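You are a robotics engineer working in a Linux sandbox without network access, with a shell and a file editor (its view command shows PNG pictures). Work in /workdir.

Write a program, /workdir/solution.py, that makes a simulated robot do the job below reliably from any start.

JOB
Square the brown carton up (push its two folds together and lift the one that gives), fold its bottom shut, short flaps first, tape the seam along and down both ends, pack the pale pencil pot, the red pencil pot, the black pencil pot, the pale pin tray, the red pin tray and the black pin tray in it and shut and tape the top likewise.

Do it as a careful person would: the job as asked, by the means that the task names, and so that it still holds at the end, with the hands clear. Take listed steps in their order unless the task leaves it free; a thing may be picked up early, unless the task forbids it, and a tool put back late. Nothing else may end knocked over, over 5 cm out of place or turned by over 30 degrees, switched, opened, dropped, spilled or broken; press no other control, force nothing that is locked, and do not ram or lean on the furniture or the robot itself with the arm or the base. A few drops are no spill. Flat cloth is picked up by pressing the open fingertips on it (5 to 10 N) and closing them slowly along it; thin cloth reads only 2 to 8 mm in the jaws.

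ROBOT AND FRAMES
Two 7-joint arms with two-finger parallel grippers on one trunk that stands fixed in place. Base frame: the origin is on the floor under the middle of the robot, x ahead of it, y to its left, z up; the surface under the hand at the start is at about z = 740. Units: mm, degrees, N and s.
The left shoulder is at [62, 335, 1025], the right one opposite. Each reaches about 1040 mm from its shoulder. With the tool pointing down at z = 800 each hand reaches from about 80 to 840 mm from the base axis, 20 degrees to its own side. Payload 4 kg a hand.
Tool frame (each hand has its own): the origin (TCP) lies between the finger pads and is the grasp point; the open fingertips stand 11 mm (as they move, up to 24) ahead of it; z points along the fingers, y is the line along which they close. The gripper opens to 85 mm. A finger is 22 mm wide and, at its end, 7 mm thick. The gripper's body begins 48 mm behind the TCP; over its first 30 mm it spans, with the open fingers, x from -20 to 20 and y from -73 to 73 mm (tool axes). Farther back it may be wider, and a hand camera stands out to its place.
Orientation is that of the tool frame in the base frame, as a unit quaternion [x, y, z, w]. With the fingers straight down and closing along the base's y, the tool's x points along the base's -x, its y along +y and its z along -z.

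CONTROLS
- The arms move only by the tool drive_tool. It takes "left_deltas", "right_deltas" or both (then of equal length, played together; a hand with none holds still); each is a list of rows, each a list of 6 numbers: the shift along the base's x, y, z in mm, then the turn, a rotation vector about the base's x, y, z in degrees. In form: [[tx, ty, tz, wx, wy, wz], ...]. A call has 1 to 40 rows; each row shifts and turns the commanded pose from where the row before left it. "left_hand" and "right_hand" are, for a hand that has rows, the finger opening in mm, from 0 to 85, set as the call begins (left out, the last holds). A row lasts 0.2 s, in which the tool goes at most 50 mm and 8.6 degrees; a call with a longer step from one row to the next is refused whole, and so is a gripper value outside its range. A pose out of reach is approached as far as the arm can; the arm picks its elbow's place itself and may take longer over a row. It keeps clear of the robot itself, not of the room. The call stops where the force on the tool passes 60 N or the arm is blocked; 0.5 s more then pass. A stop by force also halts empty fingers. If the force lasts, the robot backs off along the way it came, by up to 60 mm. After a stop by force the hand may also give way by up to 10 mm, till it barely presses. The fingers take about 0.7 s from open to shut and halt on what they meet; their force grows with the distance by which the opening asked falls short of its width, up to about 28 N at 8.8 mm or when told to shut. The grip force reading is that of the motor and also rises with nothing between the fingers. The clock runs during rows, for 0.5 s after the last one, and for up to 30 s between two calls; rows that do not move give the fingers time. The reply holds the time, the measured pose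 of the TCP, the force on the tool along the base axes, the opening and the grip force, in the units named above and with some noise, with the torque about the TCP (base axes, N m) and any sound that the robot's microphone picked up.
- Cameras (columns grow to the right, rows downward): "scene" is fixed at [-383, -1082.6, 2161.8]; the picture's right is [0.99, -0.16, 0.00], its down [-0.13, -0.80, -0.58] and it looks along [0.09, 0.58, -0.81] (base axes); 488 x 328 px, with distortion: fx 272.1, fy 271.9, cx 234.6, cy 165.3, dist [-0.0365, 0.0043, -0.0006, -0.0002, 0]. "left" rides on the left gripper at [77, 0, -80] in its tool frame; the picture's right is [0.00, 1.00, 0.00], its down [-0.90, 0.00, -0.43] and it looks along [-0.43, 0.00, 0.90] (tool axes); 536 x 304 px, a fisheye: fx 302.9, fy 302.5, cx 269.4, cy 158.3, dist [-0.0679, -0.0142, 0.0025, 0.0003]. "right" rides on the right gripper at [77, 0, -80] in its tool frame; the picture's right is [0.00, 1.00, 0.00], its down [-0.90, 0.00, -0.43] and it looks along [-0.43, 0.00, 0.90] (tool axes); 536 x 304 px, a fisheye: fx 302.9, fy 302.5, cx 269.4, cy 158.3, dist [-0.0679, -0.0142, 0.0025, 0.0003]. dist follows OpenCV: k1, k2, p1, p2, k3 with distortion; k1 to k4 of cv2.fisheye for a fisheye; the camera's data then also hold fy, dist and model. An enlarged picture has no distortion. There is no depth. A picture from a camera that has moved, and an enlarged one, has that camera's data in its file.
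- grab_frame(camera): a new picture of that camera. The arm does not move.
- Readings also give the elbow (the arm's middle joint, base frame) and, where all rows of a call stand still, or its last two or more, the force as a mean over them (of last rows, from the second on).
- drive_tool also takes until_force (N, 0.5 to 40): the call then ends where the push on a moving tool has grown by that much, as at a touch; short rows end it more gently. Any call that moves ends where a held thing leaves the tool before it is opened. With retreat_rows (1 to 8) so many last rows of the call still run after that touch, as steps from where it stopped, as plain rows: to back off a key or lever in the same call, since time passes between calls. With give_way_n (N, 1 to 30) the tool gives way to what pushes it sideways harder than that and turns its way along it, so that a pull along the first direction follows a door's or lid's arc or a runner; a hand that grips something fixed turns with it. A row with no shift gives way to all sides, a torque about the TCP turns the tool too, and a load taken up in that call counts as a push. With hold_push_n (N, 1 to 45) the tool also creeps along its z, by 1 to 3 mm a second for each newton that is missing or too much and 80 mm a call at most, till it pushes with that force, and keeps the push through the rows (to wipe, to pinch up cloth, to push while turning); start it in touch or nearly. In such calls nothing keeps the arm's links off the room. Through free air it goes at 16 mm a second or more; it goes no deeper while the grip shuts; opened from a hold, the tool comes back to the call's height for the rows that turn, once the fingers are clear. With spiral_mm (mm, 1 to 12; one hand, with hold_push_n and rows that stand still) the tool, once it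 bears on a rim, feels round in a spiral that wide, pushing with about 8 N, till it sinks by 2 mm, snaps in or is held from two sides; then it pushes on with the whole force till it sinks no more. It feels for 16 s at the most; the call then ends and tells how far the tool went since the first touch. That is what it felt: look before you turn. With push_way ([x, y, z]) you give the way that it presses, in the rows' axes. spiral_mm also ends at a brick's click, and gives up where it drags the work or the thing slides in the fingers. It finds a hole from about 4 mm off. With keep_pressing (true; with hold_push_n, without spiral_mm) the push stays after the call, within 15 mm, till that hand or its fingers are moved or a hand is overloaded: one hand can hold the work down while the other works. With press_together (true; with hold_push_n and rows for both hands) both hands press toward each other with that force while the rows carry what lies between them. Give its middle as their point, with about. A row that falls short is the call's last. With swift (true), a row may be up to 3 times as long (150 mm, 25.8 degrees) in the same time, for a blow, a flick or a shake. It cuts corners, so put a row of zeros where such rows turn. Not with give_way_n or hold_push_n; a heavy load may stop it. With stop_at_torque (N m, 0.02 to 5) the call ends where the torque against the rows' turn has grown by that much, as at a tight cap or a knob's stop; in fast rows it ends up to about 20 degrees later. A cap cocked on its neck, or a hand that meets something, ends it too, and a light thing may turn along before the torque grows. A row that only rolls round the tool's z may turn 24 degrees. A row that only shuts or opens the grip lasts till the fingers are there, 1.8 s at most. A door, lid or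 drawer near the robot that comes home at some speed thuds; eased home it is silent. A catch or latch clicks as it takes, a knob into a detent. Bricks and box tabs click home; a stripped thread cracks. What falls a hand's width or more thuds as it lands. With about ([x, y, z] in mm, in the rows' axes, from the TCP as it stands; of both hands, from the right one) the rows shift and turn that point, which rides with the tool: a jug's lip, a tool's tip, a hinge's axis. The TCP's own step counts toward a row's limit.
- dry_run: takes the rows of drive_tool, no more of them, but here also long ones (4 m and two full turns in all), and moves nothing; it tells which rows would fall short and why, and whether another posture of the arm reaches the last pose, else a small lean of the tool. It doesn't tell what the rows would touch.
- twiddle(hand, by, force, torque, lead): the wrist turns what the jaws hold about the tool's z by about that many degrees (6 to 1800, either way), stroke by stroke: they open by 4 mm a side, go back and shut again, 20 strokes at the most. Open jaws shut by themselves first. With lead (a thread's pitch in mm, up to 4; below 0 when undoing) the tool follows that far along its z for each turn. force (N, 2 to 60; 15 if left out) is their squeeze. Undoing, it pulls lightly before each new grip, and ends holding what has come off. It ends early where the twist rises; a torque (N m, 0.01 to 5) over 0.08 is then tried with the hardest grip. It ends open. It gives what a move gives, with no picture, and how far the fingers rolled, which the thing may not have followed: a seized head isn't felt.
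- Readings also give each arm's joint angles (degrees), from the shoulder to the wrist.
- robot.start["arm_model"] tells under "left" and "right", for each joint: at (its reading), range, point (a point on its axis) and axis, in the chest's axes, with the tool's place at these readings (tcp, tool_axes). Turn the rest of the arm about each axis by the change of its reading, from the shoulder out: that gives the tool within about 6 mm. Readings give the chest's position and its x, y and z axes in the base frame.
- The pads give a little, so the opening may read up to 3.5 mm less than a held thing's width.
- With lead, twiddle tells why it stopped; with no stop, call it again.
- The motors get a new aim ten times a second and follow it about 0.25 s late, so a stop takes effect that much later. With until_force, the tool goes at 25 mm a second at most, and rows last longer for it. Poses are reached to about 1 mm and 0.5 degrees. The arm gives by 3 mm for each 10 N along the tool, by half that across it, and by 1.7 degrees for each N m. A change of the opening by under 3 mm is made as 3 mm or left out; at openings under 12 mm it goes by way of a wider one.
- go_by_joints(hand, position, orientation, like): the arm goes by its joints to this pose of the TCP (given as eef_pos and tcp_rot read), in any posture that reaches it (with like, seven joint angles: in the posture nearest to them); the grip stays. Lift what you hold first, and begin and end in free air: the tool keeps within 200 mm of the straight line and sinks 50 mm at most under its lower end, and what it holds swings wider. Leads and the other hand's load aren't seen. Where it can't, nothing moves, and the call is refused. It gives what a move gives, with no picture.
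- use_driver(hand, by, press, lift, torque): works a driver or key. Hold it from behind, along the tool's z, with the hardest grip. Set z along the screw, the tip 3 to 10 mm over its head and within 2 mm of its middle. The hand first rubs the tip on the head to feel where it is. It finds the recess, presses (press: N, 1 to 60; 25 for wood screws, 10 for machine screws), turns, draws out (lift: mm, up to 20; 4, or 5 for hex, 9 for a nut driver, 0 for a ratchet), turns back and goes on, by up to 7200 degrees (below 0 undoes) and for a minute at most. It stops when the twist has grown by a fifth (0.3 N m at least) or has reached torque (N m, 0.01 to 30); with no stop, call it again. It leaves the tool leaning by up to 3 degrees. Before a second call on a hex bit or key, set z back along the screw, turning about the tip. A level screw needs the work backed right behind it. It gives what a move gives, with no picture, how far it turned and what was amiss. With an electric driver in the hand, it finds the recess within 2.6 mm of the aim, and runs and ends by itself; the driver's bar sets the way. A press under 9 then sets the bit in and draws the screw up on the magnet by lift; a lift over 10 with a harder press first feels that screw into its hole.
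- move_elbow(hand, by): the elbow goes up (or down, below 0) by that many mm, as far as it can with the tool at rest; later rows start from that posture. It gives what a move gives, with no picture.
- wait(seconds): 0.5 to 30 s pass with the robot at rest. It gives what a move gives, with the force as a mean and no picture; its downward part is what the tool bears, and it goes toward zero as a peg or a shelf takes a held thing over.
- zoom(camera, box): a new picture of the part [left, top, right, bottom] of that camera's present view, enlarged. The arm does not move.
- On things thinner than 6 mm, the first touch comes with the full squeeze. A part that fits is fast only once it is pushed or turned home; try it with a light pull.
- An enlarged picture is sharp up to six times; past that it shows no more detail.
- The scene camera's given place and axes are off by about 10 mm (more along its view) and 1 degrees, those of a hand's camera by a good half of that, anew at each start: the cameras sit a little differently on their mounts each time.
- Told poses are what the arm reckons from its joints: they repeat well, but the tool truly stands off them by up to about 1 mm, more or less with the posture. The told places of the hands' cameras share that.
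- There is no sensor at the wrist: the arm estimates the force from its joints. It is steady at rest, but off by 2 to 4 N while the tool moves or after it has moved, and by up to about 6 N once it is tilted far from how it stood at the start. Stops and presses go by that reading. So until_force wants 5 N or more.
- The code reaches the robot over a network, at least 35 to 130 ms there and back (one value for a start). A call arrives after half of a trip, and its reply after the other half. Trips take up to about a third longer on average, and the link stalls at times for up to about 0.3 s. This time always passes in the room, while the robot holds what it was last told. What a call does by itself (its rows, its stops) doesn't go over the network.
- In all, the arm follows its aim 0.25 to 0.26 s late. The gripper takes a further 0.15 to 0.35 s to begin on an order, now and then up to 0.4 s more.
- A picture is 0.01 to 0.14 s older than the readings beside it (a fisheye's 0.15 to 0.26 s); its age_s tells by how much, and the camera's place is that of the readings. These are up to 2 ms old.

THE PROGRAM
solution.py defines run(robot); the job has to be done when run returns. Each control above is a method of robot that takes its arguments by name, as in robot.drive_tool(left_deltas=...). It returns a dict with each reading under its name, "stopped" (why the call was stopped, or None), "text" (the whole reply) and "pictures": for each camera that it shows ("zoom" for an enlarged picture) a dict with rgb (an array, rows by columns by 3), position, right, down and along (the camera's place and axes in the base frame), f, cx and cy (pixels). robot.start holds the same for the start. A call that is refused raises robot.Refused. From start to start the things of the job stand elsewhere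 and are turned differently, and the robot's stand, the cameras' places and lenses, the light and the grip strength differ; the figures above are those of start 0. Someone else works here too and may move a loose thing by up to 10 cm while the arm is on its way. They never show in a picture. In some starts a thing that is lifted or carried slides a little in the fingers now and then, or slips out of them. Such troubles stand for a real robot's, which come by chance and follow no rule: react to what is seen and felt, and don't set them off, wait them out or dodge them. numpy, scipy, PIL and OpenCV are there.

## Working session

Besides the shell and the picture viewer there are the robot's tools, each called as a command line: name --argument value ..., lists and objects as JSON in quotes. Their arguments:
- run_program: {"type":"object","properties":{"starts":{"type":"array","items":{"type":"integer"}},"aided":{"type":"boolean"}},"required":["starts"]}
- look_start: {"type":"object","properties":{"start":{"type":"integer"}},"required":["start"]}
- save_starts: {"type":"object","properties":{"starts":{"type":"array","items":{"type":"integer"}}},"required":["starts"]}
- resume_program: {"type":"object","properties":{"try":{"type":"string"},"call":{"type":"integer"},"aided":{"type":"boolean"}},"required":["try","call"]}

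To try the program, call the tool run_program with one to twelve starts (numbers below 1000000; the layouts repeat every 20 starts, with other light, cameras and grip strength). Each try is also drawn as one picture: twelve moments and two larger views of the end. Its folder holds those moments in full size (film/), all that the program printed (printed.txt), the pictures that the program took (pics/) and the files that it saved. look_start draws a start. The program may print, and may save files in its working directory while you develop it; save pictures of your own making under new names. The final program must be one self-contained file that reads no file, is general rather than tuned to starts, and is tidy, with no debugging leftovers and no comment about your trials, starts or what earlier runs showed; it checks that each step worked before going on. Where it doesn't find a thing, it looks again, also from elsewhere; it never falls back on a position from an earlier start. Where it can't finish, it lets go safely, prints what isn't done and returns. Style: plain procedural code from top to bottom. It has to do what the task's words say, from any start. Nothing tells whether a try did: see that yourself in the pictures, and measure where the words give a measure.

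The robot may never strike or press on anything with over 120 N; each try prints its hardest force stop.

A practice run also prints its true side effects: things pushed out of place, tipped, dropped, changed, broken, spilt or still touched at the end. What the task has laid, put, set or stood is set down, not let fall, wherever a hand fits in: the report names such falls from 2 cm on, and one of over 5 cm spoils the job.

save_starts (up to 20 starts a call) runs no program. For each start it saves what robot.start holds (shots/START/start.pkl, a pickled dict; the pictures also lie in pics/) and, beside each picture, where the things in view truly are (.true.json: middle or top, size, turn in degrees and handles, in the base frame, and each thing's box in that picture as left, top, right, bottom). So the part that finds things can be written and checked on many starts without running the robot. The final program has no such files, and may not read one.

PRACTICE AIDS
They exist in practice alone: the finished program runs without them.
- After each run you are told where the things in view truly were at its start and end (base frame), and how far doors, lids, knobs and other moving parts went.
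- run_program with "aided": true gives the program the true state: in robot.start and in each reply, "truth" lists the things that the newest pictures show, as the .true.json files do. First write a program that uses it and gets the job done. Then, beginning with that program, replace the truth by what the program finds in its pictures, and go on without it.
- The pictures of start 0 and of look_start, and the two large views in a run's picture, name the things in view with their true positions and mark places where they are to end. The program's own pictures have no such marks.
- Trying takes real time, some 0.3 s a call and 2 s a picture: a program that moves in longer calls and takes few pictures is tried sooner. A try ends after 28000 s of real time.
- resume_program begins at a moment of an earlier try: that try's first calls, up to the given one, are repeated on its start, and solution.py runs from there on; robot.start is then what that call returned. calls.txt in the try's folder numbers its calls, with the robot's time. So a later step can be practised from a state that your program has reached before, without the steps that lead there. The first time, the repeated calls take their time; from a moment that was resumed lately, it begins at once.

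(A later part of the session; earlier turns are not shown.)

```bash
cd /workdir; cat s/c_see.py | sed -n 1,330p
```

```text
# ---------------------------------------------------------------- shapes of the things
# A shape is a list of convex solids, each given by its corner points. A thing's place is
# x, y and yaw. For the squared carton its skew and the angles of its eight flaps follow,
# for a thing that has fallen over the way it lies.

def carton_frame(name, place):
    """The squared carton's middle and its axes: u, across the seam, and along the tube."""
    u, v = heading(place[2])
    if name == 'lying carton':
        return np.array([*place[:2], TABLE + 3 + 80 * cos(place[3])]), np.column_stack([u, UP, -v])
    height = HALF_HEIGHT + (FLAP - 1 if name == 'inverted carton' else 2)
    return np.array([*place[:2], TABLE + height]), np.column_stack([u, v, UP])


def carton_shape(name, place):
    middle, axes = carton_frame(name, place)
    u, across, tube = axes.T
    across, end = across * cos(place[3]) + u * sin(place[3]), u * cos(place[3]) - across * sin(place[3])
    solids = [middle + block((-HALF_LENGTH, HALF_LENGTH), (-HALF_WIDTH, HALF_WIDTH),
                             (-HALF_HEIGHT, HALF_HEIGHT)) @ np.array([u, across, tube])]
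    walls = [(s * HALF_LENGTH * u, s * end, 77 * across, -4) for s in (-1, 1)]
    walls += [(s * HALF_WIDTH * across, s * axes[:, 1], 108 * u, 0) for s in (-1, 1)]
    for angle, (way, (wall, out, half, drop)) in zip(place[4:], product((tube, -tube), walls)):
        flap = FLAP * (way * cos(angle) - out * sin(angle))
        solids.append(middle + wall + way * (HALF_HEIGHT + drop)
                      + block((-1, 1), (0, 1), (-3, 0)) @ np.array([half, flap, out * cos(angle) + way * sin(angle)]))
    return solids


def shape(name, place):
    if name in ITEMS:
        length, width, height = ITEMS[name]
        solids = [block((-length / 2, length / 2), (-width / 2, width / 2), (0, height))]
    elif name == 'flat carton':
        solids = [block((-190, 190), (-46, 46), (0, 9)), block((-187, 187), (-129, 129), (0, 9))]
    elif name == 'tape gun':
        solids = [drum(*HUB[:2], 54, (5, 53)), block((-153, -23), (-28, -6), (15, 43)),
                  drum(*ROLLER[:2], 12, (4, 54))]
    elif name == 'leaflet':
        solids = [np.vstack([block((-210, 210), (-97, 97), (0,)), block((-210, 210), (48,), (265,))])]
    else:
        return carton_shape(name, place)
    if len(place) > 3:
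        solids = [(solid - np.vstack(solids)[:, 2].mean() * UP) @ spin(place[3:]).T for solid in solids]
        solids = [solid - np.vstack(solids)[:, 2].min() * UP for solid in solids]
    return [solid @ turn(UP, place[2]).T + [*place[:2], TABLE] for solid in solids]


def solids_of(places):
    return [solid for thing in places.items() for solid in shape(*thing)]


def others(*names):
    return {name: place for name, place in now.places.items() if name not in names}


def carton():
    """The name that the carton goes by, as it now lies or stands."""
    return next(name for name in now.places if 'carton' in name)


# ---------------------------------------------------------------- pictures

def ramp(value, low, high):
    return np.clip((value - low) / (high - low), 0, 1)


def read_picture(hand, picture, hands):
    """A picture with its colours taken relative to the table's, and the hands masked out."""
    rgb = picture['rgb'].astype(np.float32) + 2
    red, green, blue = rgb.transpose(2, 0, 1)
    table = (green > 1.2 * red) & (blue > 1.08 * red) & (green > 40)
    if table.mean() > 0.1 or hand not in now.table_colour:
        now.table_colour[hand] = np.median(rgb[table], axis=0)
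    rgb /= now.table_colour[hand]
    red, green, blue = cv2.GaussianBlur(rgb, (0, 0), 0.6).transpose(2, 0, 1)
    shot = SimpleNamespace(hand=hand, hands=hands, picture=picture, rgb=rgb, warm=np.log(2 * red / (green + blue)),
                           yellow=np.log(green / blue), light=np.log((red + green + blue) / 3), solids=None)
    hidden = np.zeros(rgb.shape[:2], np.uint8)
    eye, axes = camera(shot)
    for name, ((position, rotation), gap) in hands.items():
        for solid in hand_blocks(gap) + (now.load if now.held and name == now.holder else []):
            corners = solid @ rotation.T + position
            ahead = (corners - eye) @ axes[:, 2] > 15
            if ahead.sum() >= 4:
                cv2.fillConvexPoly(hidden, cv2.convexHull(project(shot, corners[ahead]).astype(np.int32)), 1)
    shot.clear = 1 - cv2.dilate(hidden, np.ones((15, 15))).astype(np.float32)
    return shot


def camera(shot, mount=None):
    """The camera's place and axes, put right by the error of its mount."""
    mount = now.mount[shot.hand] if mount is None else mount
    axes = np.column_stack([shot.picture[k] for k in ('right', 'down', 'along')])
    return shot.picture['position'] + axes @ mount[:3], axes @ spin(mount[3:])


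def project(shot, points, mount=None):
    eye, axes = camera(shot, mount)
    lens, local = shot.picture, (points - eye) @ axes
    radius = np.hypot(local[..., 0], local[..., 1]) + 1e-9
    angle = np.minimum(np.arctan2(radius, local[..., 2]), 1.4)
    bent = angle * np.polyval([*lens['dist'][::-1], 1], angle ** 2)
    return local[..., :2] * (bent / radius)[..., None] * [lens['f'], lens['fy']] + [lens['cx'], lens['cy']]


def sample(image, pixels):
    return cv2.remap(np.asarray(image, np.float32), pixels.astype(np.float32), None, cv2.INTER_LINEAR)


def colour_of(name, shot):
    """How much each pixel looks like the thing, from 0 to 1."""
    warm, light = shot.warm, shot.light
    if name == 'table':
        return ramp(warm, 0.32, 0.2) * ramp(shot.yellow, -0.2, -0.12)
    if name == 'leaflet':
        return ramp(warm, 0.22, 0.3) * ramp(warm, 0.55, 0.45) * ramp(light, 0.1, 0.35)
    if name == 'tape gun':
        return ramp(warm, 0.85, 1.0)
    if 'carton' in name:
        return ramp(warm, 0.5, 0.62) * ramp(warm, 1.15, 0.95)
    if 'red' in name:
        return ramp(warm, 0.85, 1.1) * ramp(shot.yellow, 0.65, 0.5)
    if 'pale' in name:
        return ramp(warm, 0.35, 0.48) * ramp(warm, 0.8, 0.68) * ramp(light, 0.05, 0.4)
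    return ramp(warm, 0.28, 0.42) * ramp(warm, 1.0, 0.8) * ramp(light, -0.1, -0.4)


# ---------------------------------------------------------------- finding things

def level_map(shots, name, height, middle, span, cell):
    """A level cut through the scene: the colour's mean and its greatest value over the shots."""
    steps = np.arange(-span, span + cell / 2, cell)
    grid = np.stack(np.broadcast_arrays(middle[0] + steps[None], middle[1] + steps[:, None], height), -1)
    pixels = [project(shot, grid) for shot in shots]
    seen = np.array([sample(shot.clear, p) for shot, p in zip(shots, pixels)])
    values = seen * [sample(colour_of(name, shot), p) for shot, p in zip(shots, pixels)]
    return values.sum(0) / np.maximum(seen.sum(0), 1), values.max(0), grid


def search(name, shots, guess, span, swing):
    """Rough places of a thing, best first: its colour along its rim, with the table round it."""
    cell, rim = (2.5, 3) if name in ITEMS else (4, 3)
    solids = shape(name, np.r_[0, 0, 0, guess[3:]])
    body = solids[:1] if name in SQUARED else solids
    height = TABLE if name == 'leaflet' else np.mean([solid[:, 2].max() for solid in body])
    solids = solids if name == 'lying carton' else body
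    radius = int(np.linalg.norm(np.vstack(solids)[:, :2], axis=1).max() / cell) + 7
    colour, _, grid = level_map(shots, name, height, guess, span + radius * cell, cell)
    _, table, _ = level_map(shots, 'table', height, guess, span + radius * cell, cell)
    colour *= overhang(grid, -1) < (15 if name in ITEMS else np.inf)
    if name in ITEMS or name == now.lost:
        for solid in solids_of(others(name)):
            cv2.fillConvexPoly(colour, cv2.convexHull(((solid - grid[0, 0])[:, :2] / cell).astype(np.int32)), 0)
    found = []
    for yaw in guess[2] + np.arange(-swing, swing + 1, 10 if name in ITEMS else 3):
        mask = np.zeros((2 * radius + 1,) * 2, np.uint8)
        for solid in solids:
            corners = (solid @ turn(UP, yaw).T)[:, :2] / cell + radius
            cv2.fillConvexPoly(mask, cv2.convexHull(np.round(corners * 16).astype(np.int32)), 1, shift=4)
        inner = mask - cv2.erode(mask, None, iterations=rim)
        outer = cv2.dilate(mask, None, iterations=4) - cv2.dilate(mask, None, iterations=1)
        inside, outside = [cv2.matchTemplate(image.astype(np.float32), (band / band.sum()).astype(np.float32),
                                             cv2.TM_CCORR) for image, band in ((colour, inner), (table, outer))]
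        score = inside * (0.2 + outside)
        for _ in range(2 if name in ITEMS else 1):
            _, peak, _, (column, row) = cv2.minMaxLoc(score)
            found.append((peak, np.r_[grid[row + radius, column + radius, :2], yaw, guess[3:]]))
            cv2.circle(score, (column, row), int(60 / cell), 0, -1)
    found.sort(key=lambda entry: -entry[0])
    places = []
    for score, place in found:
        if score >= 0.5 * found[0][0] and all(np.abs(place - other).max() > 20 for other in places):
            places.append(place)
    return places[:3] + [place for place in places[3:] if np.linalg.norm((place - places[0])[:2]) > 50][:1]


def outline(solids, shot):
    """Points on the silhouette, as weights of the solids' corners, and its outward normals."""
    corners = np.vstack(solids)
    eye, axes = camera(shot)
    ahead = unit(corners.mean(0) - eye)
    local = (corners - eye) @ tool_axes(ahead, axes[:, 0])
    flat = local[:, :2] / np.maximum(local[:, 2:], 20) * shot.picture['f']
    starts = np.cumsum([0] + [len(solid) for solid in solids])
    rings = [a + cv2.convexHull(flat[a:b].astype(np.float32), returnPoints=False)[:, 0]
             for a, b in zip(starts, starts[1:])]
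    first, second = np.concatenate(rings), np.concatenate([np.roll(ring, -1) for ring in rings])
    counts = np.maximum(1, np.linalg.norm(flat[second] - flat[first], axis=1) / 5).astype(int)
    share = np.concatenate([(np.arange(n) + 0.5) / n for n in counts])[:, None]
    first, second = np.repeat(first, counts), np.repeat(second, counts)
    weights = np.eye(len(corners))[first] * (1 - share) + np.eye(len(corners))[second] * share
    along = flat[second] - flat[first]
    beyond = weights @ flat + 2 * along[:, ::-1] * [1, -1] / (np.linalg.norm(along, axis=1)[:, None] + 1e-9)
    free = np.ones(len(weights), bool)
    for ring in rings:
        edges, offsets = flat[np.roll(ring, -1)] - flat[ring], beyond[:, None] - flat[ring]
        free &= (edges[:, 0] * offsets[..., 1] - edges[:, 1] * offsets[..., 0] < 0).any(1)
    points = weights[free] @ corners
    along = project(shot, points + 0.01 * (corners[second] - corners[first])[free]) - project(shot, points)
    return weights[free], along[:, ::-1] * [1, -1] / (np.linalg.norm(along, axis=1)[:, None] + 1e-9)


def find_edges(shot, inside, pixels, normals, reach):
    """Where, along each normal, the thing gives way to its background (nan: nowhere near)."""
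    steps = np.arange(-reach - 3, reach + 3.1, 0.5)
    lines = pixels[:, None] + steps[:, None] * normals[:, None]
    thing, clear = sample(inside, lines) > 0, sample(shot.clear, lines) > 0.99
    crossing = thing[:, 2:-7] & thing[:, 4:-5] & ~thing[:, 5:-4] & ~thing[:, 9:] & clear[:, :-9] & clear[:, 9:]
    rough = steps[4:-5][np.where(crossing, np.abs(steps[4:-5]), np.inf).argmin(1)] + 0.25
    rgb = sample(shot.rgb, lines)
    change = np.gradient(rgb.mean(2), axis=1) ** 2 + 4 * np.gradient(rgb[..., 0] - rgb[..., 1:].mean(2), axis=1) ** 2
    weight = change ** 1.5 * (np.abs(steps - rough[:, None]) < 2.6) + 1e-12
    middle = len(steps) // 2
    telling = clear[:, middle] & (crossing.any(1) | ~thing[:, middle - 5])
    return np.where(crossing.any(1), weight @ steps / weight.sum(1), np.nan), telling


def fit(model, guess, spread, shots, reaches=(10, 6, 3), inside=lambda shot: shot.warm - 0.28, mounts=None):
    """Fit a model's silhouette to the shots. Returns its values and how well the shots bear it out."""
    values = np.array(guess, float)
    for reach in reaches:
        matches, near, told, drawn = [], 0, 0, 0
        for shot in shots:
            solids = shot.solids or model(values)
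            weights, normals = outline(solids, shot)
            pixels = project(shot, weights @ np.vstack(solids))
            closeness = max(1, 500 / np.linalg.norm(np.vstack(solids).mean(0) - camera(shot)[0]))
            offsets, telling = find_edges(shot, inside(shot), pixels, normals, round(reach * closeness))
            good = np.isfinite(offsets)
            matches.append((shot, weights[good], normals[good], (pixels + offsets[:, None] * normals)[good]))
            near += (np.abs(offsets[good]) < 1.5 * closeness).sum()
            told += telling.sum()
            drawn += (sample(shot.clear, pixels[None]) > 0.99).sum()

        def misses(trial):
            corners = np.vstack(model(trial))
            errors = np.concatenate([((project(shot, w @ (np.vstack(shot.solids) if shot.solids else corners),
                                               mounts and trial[mounts[shot.hand]]) - edge) * n).sum(1)
                                     for shot, w, n, edge in matches])
            soft = reach / 4
            return np.r_[np.sign(errors) * soft * np.sqrt(np.log1p((errors / soft) ** 2)) / 2, (trial - guess) / spread]

        values = least_squares(misses, values, x_scale=spread, diff_step=None, max_nfev=8).x
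        for hand, columns in (mounts or {}).items():
            now.mount[hand] = values[columns]
    return values, near / max(told, 0.3 * drawn, 27)


def spread_of(name, place):
    """How far a thing's place may be from where it is expected."""
    if name in SQUARED:
        return np.array([20, 20, 15, 0.5 if name == 'upright carton' else 8] + [15] * 4 + [3] * 4)
    return np.array([20, 20, 15, 0.3, 0.3, 0.3])[:len(place)]


def locate(name, shots, guess, span=130, swing=45, trusted=True):
    """A thing's place from the shots, and how sure that is: first where it was, then round about."""
    def refine(place):
        place, sure = fit(lambda p: shape(name, p), place, spread_of(name, place), shots, (12, 8, 4, 3))
        place[2] = (place[2] + 180) % 360 - 180
        if name in ITEMS:
            sure -= off_colour(name, place, shots)
        return place, sure * (overhang(place) < -5)
    results = [refine(guess)] if trusted else []
    if not results or results[0][1] < 0.75:
        results += [refine(place) for place in search(name, shots, np.array(guess, float), span, swing)]
    best, sure = max(results, key=lambda result: result[1])
    if name == 'tape gun' and len(guess) > 3 and 0.3 < sure < 0.72:     # on its edge, the search mistakes its two ends
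        results += [refine(np.r_[best[:2] + length * heading(best[2])[0][:2], best[2] + half_turn, best[3:]])
                    for length in (-40, 0, 40) for half_turn in (0, 180)]
    return max(results, key=lambda result: result[1])


def off_colour(name, place, shots):
    """How ill a pot's or tray's colour fits its outline: it goes on beyond it where nothing else stands, or another
    colour runs along it. The latter is no fault in a thing that has fallen, which may show its bare bottom."""
    solids, beyond, along = shape(name, place), [], dict.fromkeys(('pale', 'red', 'black'), 0)
    for shot in shots:
        weights, normals = outline(solids, shot)
        pixels, free = project(shot, weights @ np.vstack(solids))[None], shot.clear.copy()
        for solid in solids_of(others(name)):
            cv2.fillConvexPoly(free, cv2.convexHull(project(shot, solid).astype(np.int32)), 0)
        beyond += list(sample(colour_of(name, shot) * free, pixels + 4 * normals)[0])
        for colour in along:
            along[colour] += sample(colour_of(colour, shot) * shot.clear, pixels - 2 * normals).sum()
    return 2 * np.mean(beyond) + (name not in now.fallen and along[name.split()[0]] < 0.6 * max(along.values()))


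def in_room_of(thing, name, place):
    """The place, shifted and turned so that its shape takes up the same room as the thing."""
    def middle(name, place):
        corners = np.vstack(shape(name, np.r_[0, 0, 0, place[3:]]))
        return turn(UP, thing[1][2]) @ (corners.min(0) + corners.max(0)) / 2
    return np.r_[thing[1][:2] + (middle(*thing) - middle(name, place))[:2], thing[1][2], place[3:]]


def flap_angles(name, shots):
    """The upper flaps' angles: those at which their free edges stand out best. Edges in line with the hinge
    count for less, and a short flap that does not stand out is taken to be folded in."""
    top, u, v = top_of(name)
    angles, rim = np.arange(-36, 67), np.array([(-1, 25), (-1, FLAP), (0, FLAP), (1, FLAP), (1, 25)])
    edges, found = between(rim[:-1], rim[1:], 16), []
    for out, hinge, half, least in [(-u, -111 * u - 4 * UP, 77 * v, 0.72), (u, 111 * u - 4 * UP, 77 * v, 0.72),
                                    (-v, -81 * v, 108 * u, 0), (v, 81 * v, 108 * u, 0)]:
        ways, contrasts = np.outer(cos(angles), UP) - np.outer(sin(angles), out), []
        for shot in shots:
            pixels = project(shot, top + hinge + edges[..., :1] * half + edges[..., 1:] * ways[:, None, None])
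            along = pixels[:, -1:] - pixels[:, :1]
            across = along[..., ::-1] * [1, -1] / np.linalg.norm(along, axis=-1, keepdims=True)
            first, second = [sample(np.dstack([5 * shot.light, 10 * shot.warm]), side.reshape(len(angles), -1, 2))
                             for side in (pixels - across, pixels + across)]
            change = np.clip(second - first, -1, 1).reshape(pixels.shape).mean(1)
            facing = np.abs(np.cross(ways, unit(half)) @ unit(camera(shot)[0] - top - hinge))
            contrasts.append(np.minimum(np.linalg.norm(change, axis=-1), 1).mean(1) * np.clip(12 * facing, 0.65, 1))
        contrast = np.convolve(np.mean(contrasts, axis=0), [0.25, 0.5, 0.25], 'same')
        found.append(angles[contrast.argmax()] if contrast.max() > least else 88)
    return np.array(found)


def tape_shows(shot, line, across):
    """At which points of the line a strip of tape stands out, by its colour or its sheen."""
    pixels = project(shot, line[:, None] + np.outer([-10, 10, -48, 48], across))
    warmer, lighter = [sample(image, pixels) @ [0.5, 0.5, -0.5, -0.5] for image in (shot.warm, shot.light)]
    return warmer + np.maximum(lighter, 0) > 0.13


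def taped_ends(name, place, shots):
```

View /workdir/runs/095_start137/film.png

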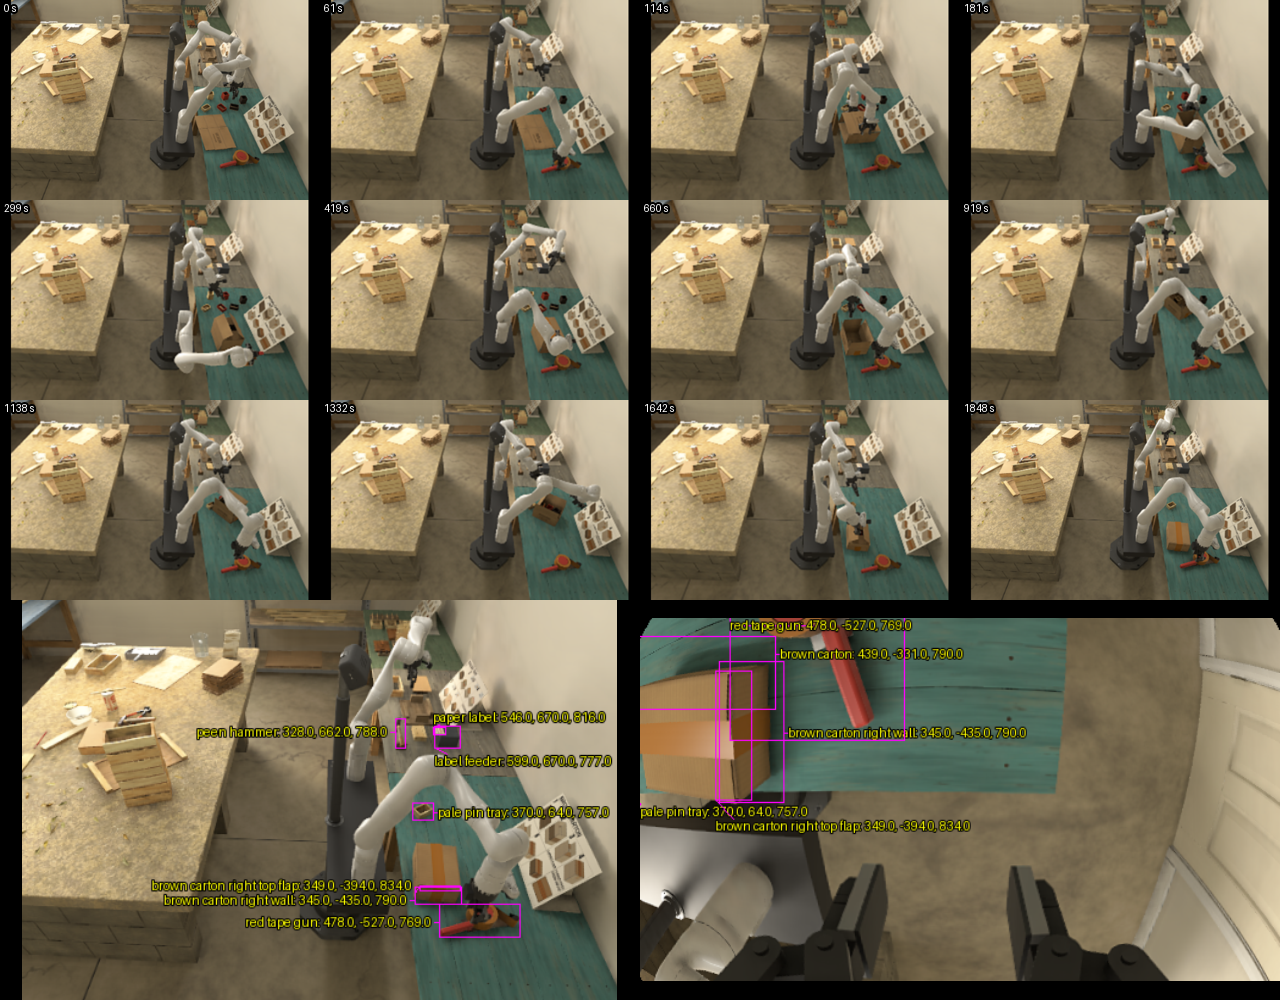

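```bash
cd /workdir; cat w/sheet.py; ls runs/095_start137/pics | wc -l; ls runs/095_start137/pics | grep png | tr '\n' ' ' | sed 's/.png//g'; sed -n 330,520p s/c_see.py
```

```text
# sheet.py run from to [scale]: the program's pictures numbered from..to
import sys,glob,cv2,numpy as np
fs=[f for f in sorted(glob.glob(f'/workdir/runs/{sys.argv[1]}/pics/*.png')) if int(sys.argv[2])<=int(f.split('/')[-1].split('_')[0])<=int(sys.argv[3]) and 'scene' not in f]
n=int(sys.argv[4]) if len(sys.argv)>4 else 5; w=1600//n; h=w*304//536; ims=[]
for f in fs:
    im=cv2.resize(cv2.imread(f),(w,h),interpolation=cv2.INTER_AREA); cv2.putText(im,f.split('/')[-1][:-4],(2,14),0,.5,(0,255,255),1); ims.append(im)
ims+=[ims[0]*0]*(-len(ims)%n)
cv2.imwrite('/workdir/w/o.png',np.vstack([np.hstack(ims[i:i+n]) for i in range(0,len(ims),n)]))
282
000_left 000_right 000_scene 005_left 006_right 008_left 009_right 012_left 013_right 015_left 016_right 020_right 023_right 031_right 035_right 043_left 044_right 049_left 050_right 053_left 054_right 068_left 069_right 076_left 077_right 100_left 101_right 107_left 108_right 113_left 114_right 131_left 132_right 137_right 139_right 145_right 148_left 166_right 186_right 190_right 196_left 197_right 204_left 205_right 229_left 230_right 236_left 237_right 257_left 258_right 263_left 264_right 286_left 287_right 290_left 291_right 313_left 314_right 318_left 319_right 343_left 344_right 350_left 351_right 353_left 354_right 359_left 360_right 362_left 363_right 365_left 366_right 369_left 370_right 374_left 375_right 385_left 386_right 391_right 393_right 397_right 412_left 415_left 417_left 429_left 430_right 435_left 437_left 442_left 452_left 454_left 458_left 469_left 473_left 487_right 490_right 492_right 496_right 508_left 514_left 518_left 533_left 534_right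 541_left 543_left 547_left 564_left 568_left 588_left 589_right 596_left 598_left 602_left 641_left 642_right 660_left 661_right 666_left 667_right 672_left 673_right 699_left 700_right 704_left 705_right 710_left 711_right 727_left 728_right 732_right 734_right 739_right 742_left 759_right 776_right 780_right 786_left 787_right 791_right 794_right 800_right def taped_ends(name, place, shots):
    """How much of the tape's legs each shot shows on the carton's end, next to the flaps that are shut."""
    middle, axes = carton_frame(name, place)
    legs = np.outer(np.linspace(6, 38, 10), axes[:, 2] * (1 if place[4] > 45 else -1))
    return np.array([tape_shows(shot, middle + SIDE[shot.hand] * 112 * axes[:, 0] + legs, axes[:, 1]).mean()
                     for shot in shots])


def of_fingertips(shot):
    """The shot as one of the hand's own fingertips, whose place is known."""
    (position, rotation), gap = shot.hands[shot.hand]
    tips = [block((-11, 11), (s * gap / 2, s * (gap / 2 + 7)), tip_reach(gap) - np.array([14, 0])) for s in (-1, 1)]
    return SimpleNamespace(**vars(shot) | {'clear': np.ones_like(shot.clear),
                                           'solids': [tip @ rotation.T + position for tip in tips]})


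def calibrate(shots):
    """Fit the things and both cameras' mounts together, so that all the shots agree."""
    shots = shots + [of_fingertips(shot) for shot in shots]
    names = [name for name in now.places if name != 'leaflet']
    mounts = {hand: 3 * len(names) + 6 * i + np.arange(6) for i, hand in enumerate(HANDS)}

    def scene(values):
        return [solid for i, name in enumerate(names) for solid in shape(name, values[3 * i:3 * i + 3])]
    guess = np.r_[np.concatenate([now.places[name] for name in names]), now.mount['left'], now.mount['right']]
    spread = np.r_[np.tile([20, 20, 15], len(names)), np.tile([6, 6, 12, 1, 1, 1], 2)]
    values, agreement = fit(scene, guess, spread, shots, (12, 8, 5, 3), mounts=mounts)
    now.places.update({name: values[3 * i:3 * i + 3] for i, name in enumerate(names)})
    return agreement


def table_edges(shots):
    """The lines that bound the table's top."""
    _, seen, grid = level_map(shots, 'table', TABLE, (550, -200), 800, 8)
    _, patches, sizes, _ = cv2.connectedComponentsWithStats(
        cv2.morphologyEx((seen > 0.7).astype(np.uint8), cv2.MORPH_OPEN, np.ones((3, 3))))
    areas = sizes[1:, cv2.CC_STAT_AREA]
    return ConvexHull(grid[np.isin(patches, 1 + np.flatnonzero(areas > 0.15 * areas.max()))][:, :2]).equations
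```

```bash
cd /workdir; sed -n 1,150p s/e_job.py
```

```text
# ---------------------------------------------------------------- looking

def shoot(hand):
    picture = now.robot.grab_frame(camera=hand)['pictures'][hand]
    return read_picture(hand, picture, {h: (pose_of(h), gap_of(h)) for h in HANDS})


def shoot_from(views):
    """A shot from each of the hands' poses."""
    travel(views, 85, give=120)
    shots = []
    for poses in zip(*views.values()):
        move({hand: [pose] for hand, pose in zip(views, poses)}, rest=1, give=np.inf)
        shots += [shoot(hand) for hand in views]
    return shots


def shoot_whole_table():
    views = {}
    for hand, middle in (('left', 120), ('right', -380)):
        out = -SIDE[hand]
        views[hand] = [view_pose((x, middle + out * y, z), (to_x, middle + out * to_y, TABLE), -heading(-out * roll)[0])
                       for x, y, z, to_x, to_y, roll in ((420, -60, 1170, 480, 40, 70), (470, 0, 1340, 490, 0, 0),
                                                         (440, 60, 1170, 480, -80, -80), (460, 0, 1170, 420, -70, 0))]
    return shoot_from(views)


def survey():
    """Find the table and all the things on it, and calibrate the cameras on them."""
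    shots = shoot_whole_table()
    now.table_edges = table_edges(shots)
    regions = {'flat carton': ((470, -260, -90), 280, 45), 'tape gun': ((480, -550, 0), 280, 75),
               'leaflet': ((740, -240, -90), 280, 36)}
    regions.update({name: ((480, 140, 0), 400, 45 if size is POT else 90) for name, size in ITEMS.items()})
    now.places, sure = {}, {}
    for name, (guess, span, swing) in regions.items():
        now.places[name] = search(name, shots, np.array(guess, float), span, swing)[0]
    calibrate(shots)
    now.places = {}
    for name, region in regions.items():
        now.places[name], sure[name] = locate(name, shots, *region, trusted=False)
    calibrate(shots)
    now.table_edges = table_edges(shots)
    for name in regions:
        if sure[name] < (0.4 if name == 'leaflet' else SURE):
            look_at(name)
    now.gun_home = now.gun_parking = now.places['tape gun']


def views_of(name, place, offsets):
    """Views of a thing; offsets are outward, away from the robot, and up. Each hand looks at the carton from
    its own side, while the nearer hand alone looks at a small thing, more from above."""
    u, v = heading(place[2] if name in SQUARED else -90)
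    hands = [HANDS[int(place[1] < -50)]] if name in LIES else HANDS
    middle = np.array([*place[:2], TABLE + 60])
    return {hand: [view_pose(middle + SIDE[hand] * (out - 190 * (name in LIES)) * u + away * v + up * UP, middle - 25 * v, -v)
                   for out, away, up in offsets] for hand in hands}


def glance(name, hands, tolerance=12):
    """Whether the hands, as they stand, see the thing still in its place. Its place is brought up to date."""
    expected, shots = now.places[name], [shoot(hand) for hand in hands]
    place, sure = locate(name, shots, expected, 130, 90 if name in ITEMS else 45)
    report(name, place, sure, shots)
    if sure >= SURE:
        now.places[name] = place
    return sure >= GLIMPSED and apart(place, expected) < tolerance


def check_still(name, hands):
    """A last look before the fingers touch the standing carton. Returns its top and its axes."""
    expected = now.places[name]
    if not glance(name, hands):
        raise Failed(f'the {name} is no longer where it was')
    moved = apart(now.places[name], expected) > 4
    now.places[name] = np.r_[(now.places[name] if moved else expected)[:3], expected[3:]]
    return top_of(name)


def look_for(guesses, offset=(210, -30, 400)):
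    """Find a thing afresh by the best of the guesses at its name and place. If need be look from further places,
    at the whole table, and once more at the likeliest spot."""
    def rank(name, place, sure):
        """The taped carton looks much the same whichever way up it is, but for where the tape is."""
        return sure + (0.3 * taped_ends(name, place, now.shots).mean() if tumbled and place[4:].max() > 60 else 0)
    tumbled, around, likeliest = len(set(SQUARED) & set(dict(guesses))) > 1, [(130, -110, 520), (280, 40, 460)], (0, None)
    first = [(110, -70, 400), (270, 0, 380)] if guesses[0][0] == now.lost else [offset]
    for offsets, span, needed in ((first, 130, 0.72), (around, 280, 0.72), (None, 600, 0.72), (around, 90, SURE)):
        if needed == SURE:
            guesses = [(name, np.r_[likeliest[1][:3], guess[3:]]) for name, guess in guesses]
        views, found = offsets and views_of(*guesses[0], offsets), []
        for hand in set(HANDS) - set(views or HANDS):
            stand_by(hand)
        now.shots = shoot_from(views) if views else shoot_whole_table()
        for name, guess in guesses:
            found.append((name, *locate(name, now.shots, guess, span, 180 if name in LIES else 45)))
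            report(*found[-1], now.shots)
            if name in LIES and found[-1][2] > 0.92:
                break
        if tumbled:
            best = max(found, key=lambda entry: entry[2])[:2]
            found += [(name, *locate(name, now.shots, in_room_of(best, name, guess), 20, 6)) for name, guess in guesses]
        name, place, sure = max(found, key=lambda entry: rank(*entry))
        report(name, place, sure, [])
        if sure >= (0.4 if name == 'leaflet' else needed + 0.08 * (name == now.lost and name in ITEMS)):
            now.places = others(*dict(guesses)) | {name: place}
            return name
        likeliest = max((sure + (0 if views else 0.15), place), likeliest, key=lambda entry: entry[0])
    raise NotFound(f'the {name} is not to be found')


def look_at(name):
    place = now.places[name]
    lies = [np.r_[place[:3], lie] for lie in [()] + LIES.get(name, [])]
    look_for([(name, guess) for guess in [place] + lies[len(place) == 3:] * (name in LIES)])


def come_near(name, plan, gap, **how):
    """Bring the hands to the start of the paths that plan gives, till the thing is seen to be still in place."""
    for _ in range(4):
        expected, paths = now.places[name], plan()
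        travel(paths, gap, **how)
        if glance(name, list(paths)):
            return
        if now.places[name] is expected:
            look_at(name)
            if len(now.places[name]) != len(expected):
                raise Failed(f'the {name} has fallen over')
            if apart(now.places[name], expected) < 12:
                return travel(plan(), gap, **how)
    raise Failed(f'the {name} does not stay in one place')


# ---------------------------------------------------------------- the tape gun

def take(name, hand, width, grip=None):
    """Shut the fingers, which should stop at that width."""
    opening = gap_of(hand)
    set_fingers(hand, 0)
    if not width[0] < gap_of(hand) < width[1]:
        set_fingers(hand, round(min(opening, 85)))
        raise Failed(f'the fingers missed the {name}')
    position, rotation = pose_of(hand)
    now.held, now.holder, now.grip, now.taken_at = name, hand, grip, (position, rotation)
    now.load = [(solid - position) @ rotation for solid in shape(name, now.places[name])]


def grip_gun(slant, onward=[]):
```

```bash
cd /workdir; python3 w/sheet.py 095_start137 229 460 7; cp w/o.png w/o1.png;  python3 w/sheet.py 095_start137 461 673 6; cp w/o.png w/o2.png; python3 w/sheet.py 095_start139 0 30 4; cp w/o.png w/o3.png
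```

```text
(no output)
```

View /workdir/w/o1.png

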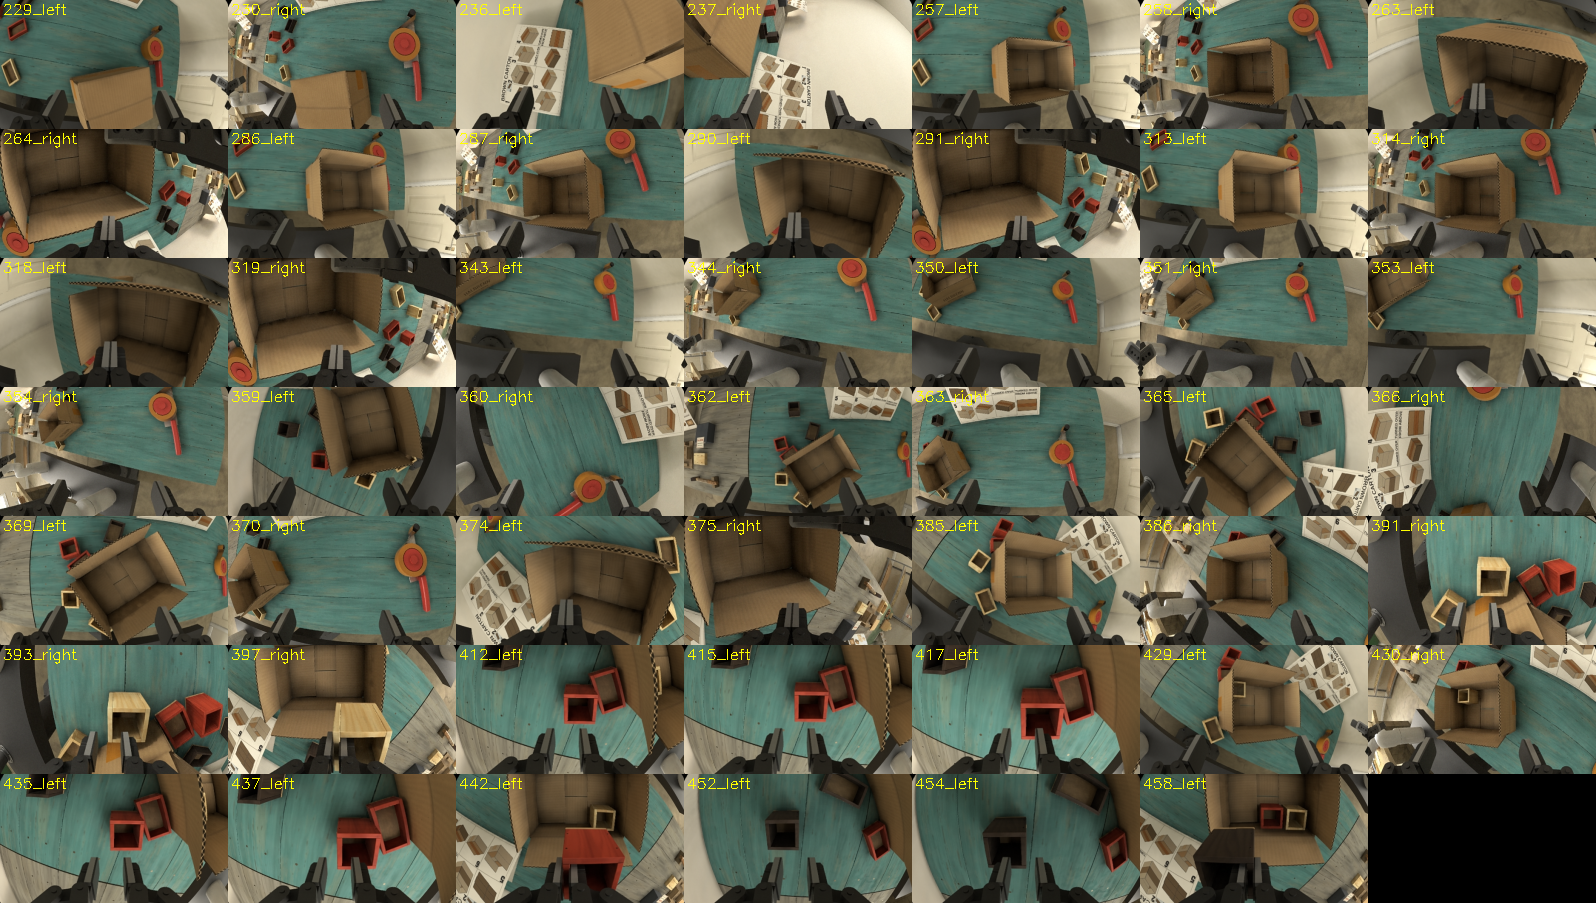

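View /workdir/w/o2.png

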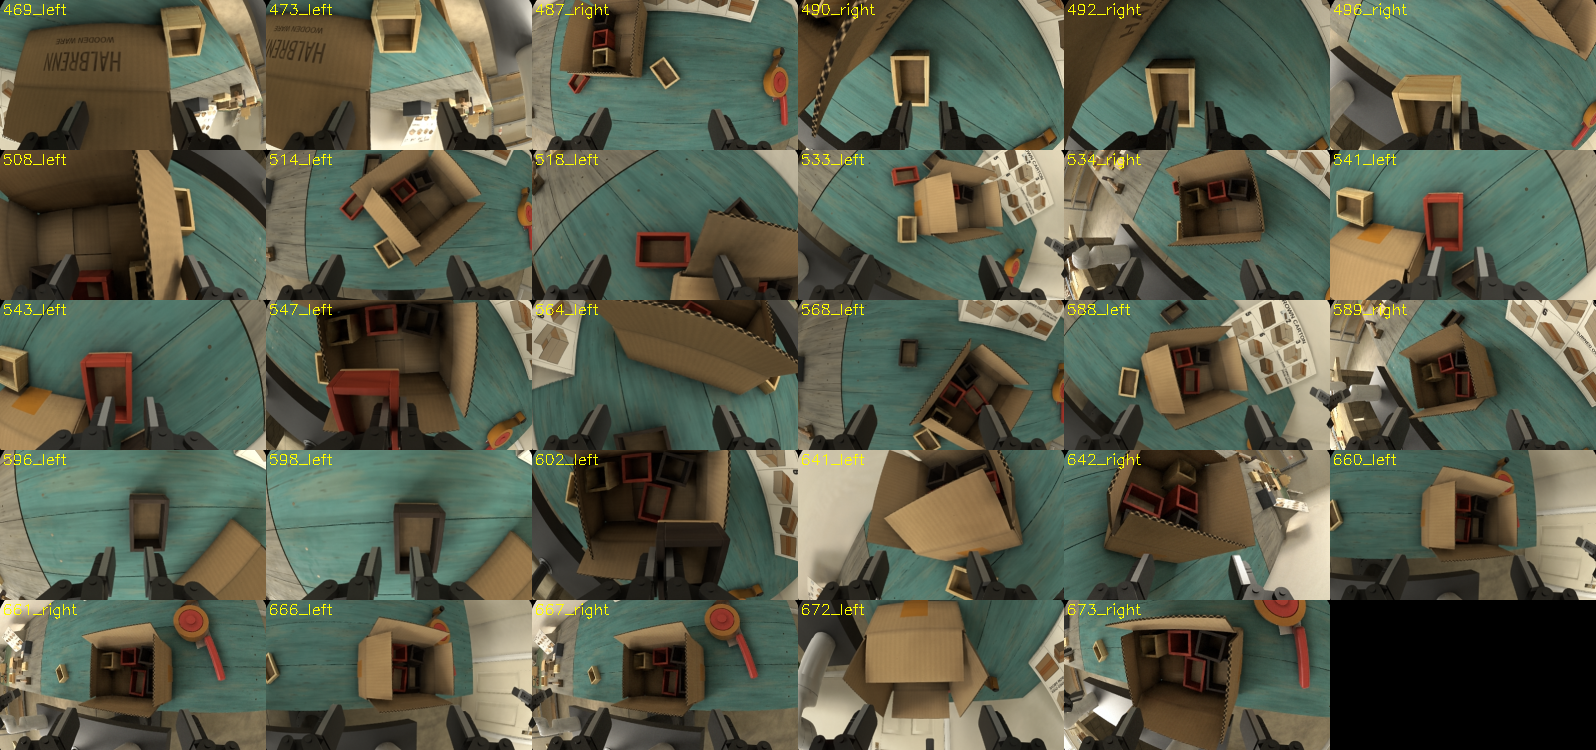

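View /workdir/w/o3.png

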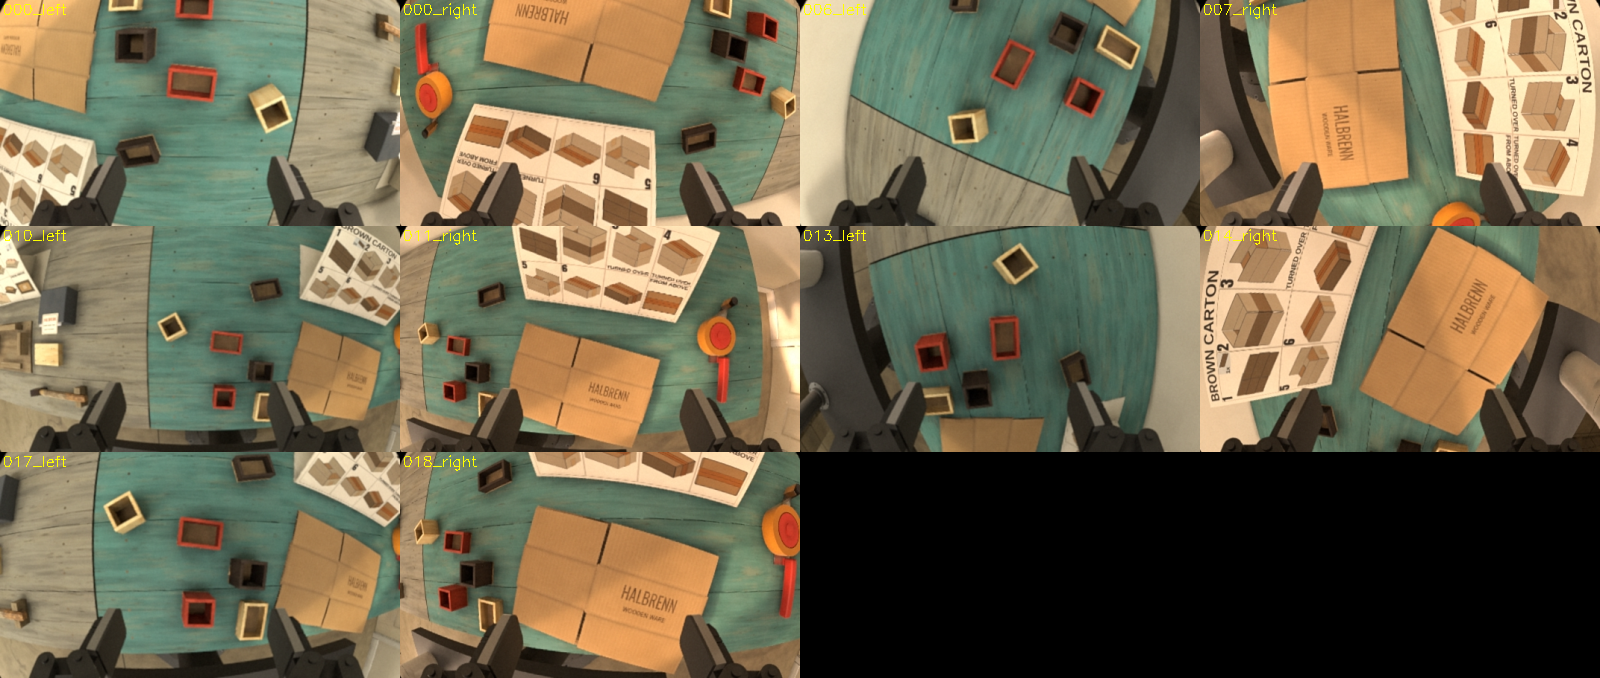

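```bash
cd /workdir; ls runs/095_start138/pics | grep png | tr '\n' ' ' | sed 's/.png//g;s/_left/L/g;s/_right/R/g'; python3 w/sheet.py 095_start138 215 620 8
```

```text
000L 000R 000_scene 006L 008R 010L 011R 014L 015R 017L 018R 022R 025R 033R 040L 041R 043L 044R 060L 061R 068L 069R 090L 091R 097L 098R 104L 105R 122L 123R 128R 130R 136R 139L 157R 175R 179R 185L 186R 193L 194R 213L 214R 219L 220R 238L 239R 245L 246R 256L 257R 264R 266R 270R 282R 284R 288R 300R 302R 306R 318R 320R 339L 340R 348R 350R 353R 355R 360R 409L 410R 418R 420R 423R 425R 429R 478L 479R 488R 490R 493R 495R 499R 509R 512R 516R 526R 528R 532R 571L 572R 609L 610R 649L 650R 677L 678R 706L 707R 735L 736R 767L 768R 804L 805R 
```

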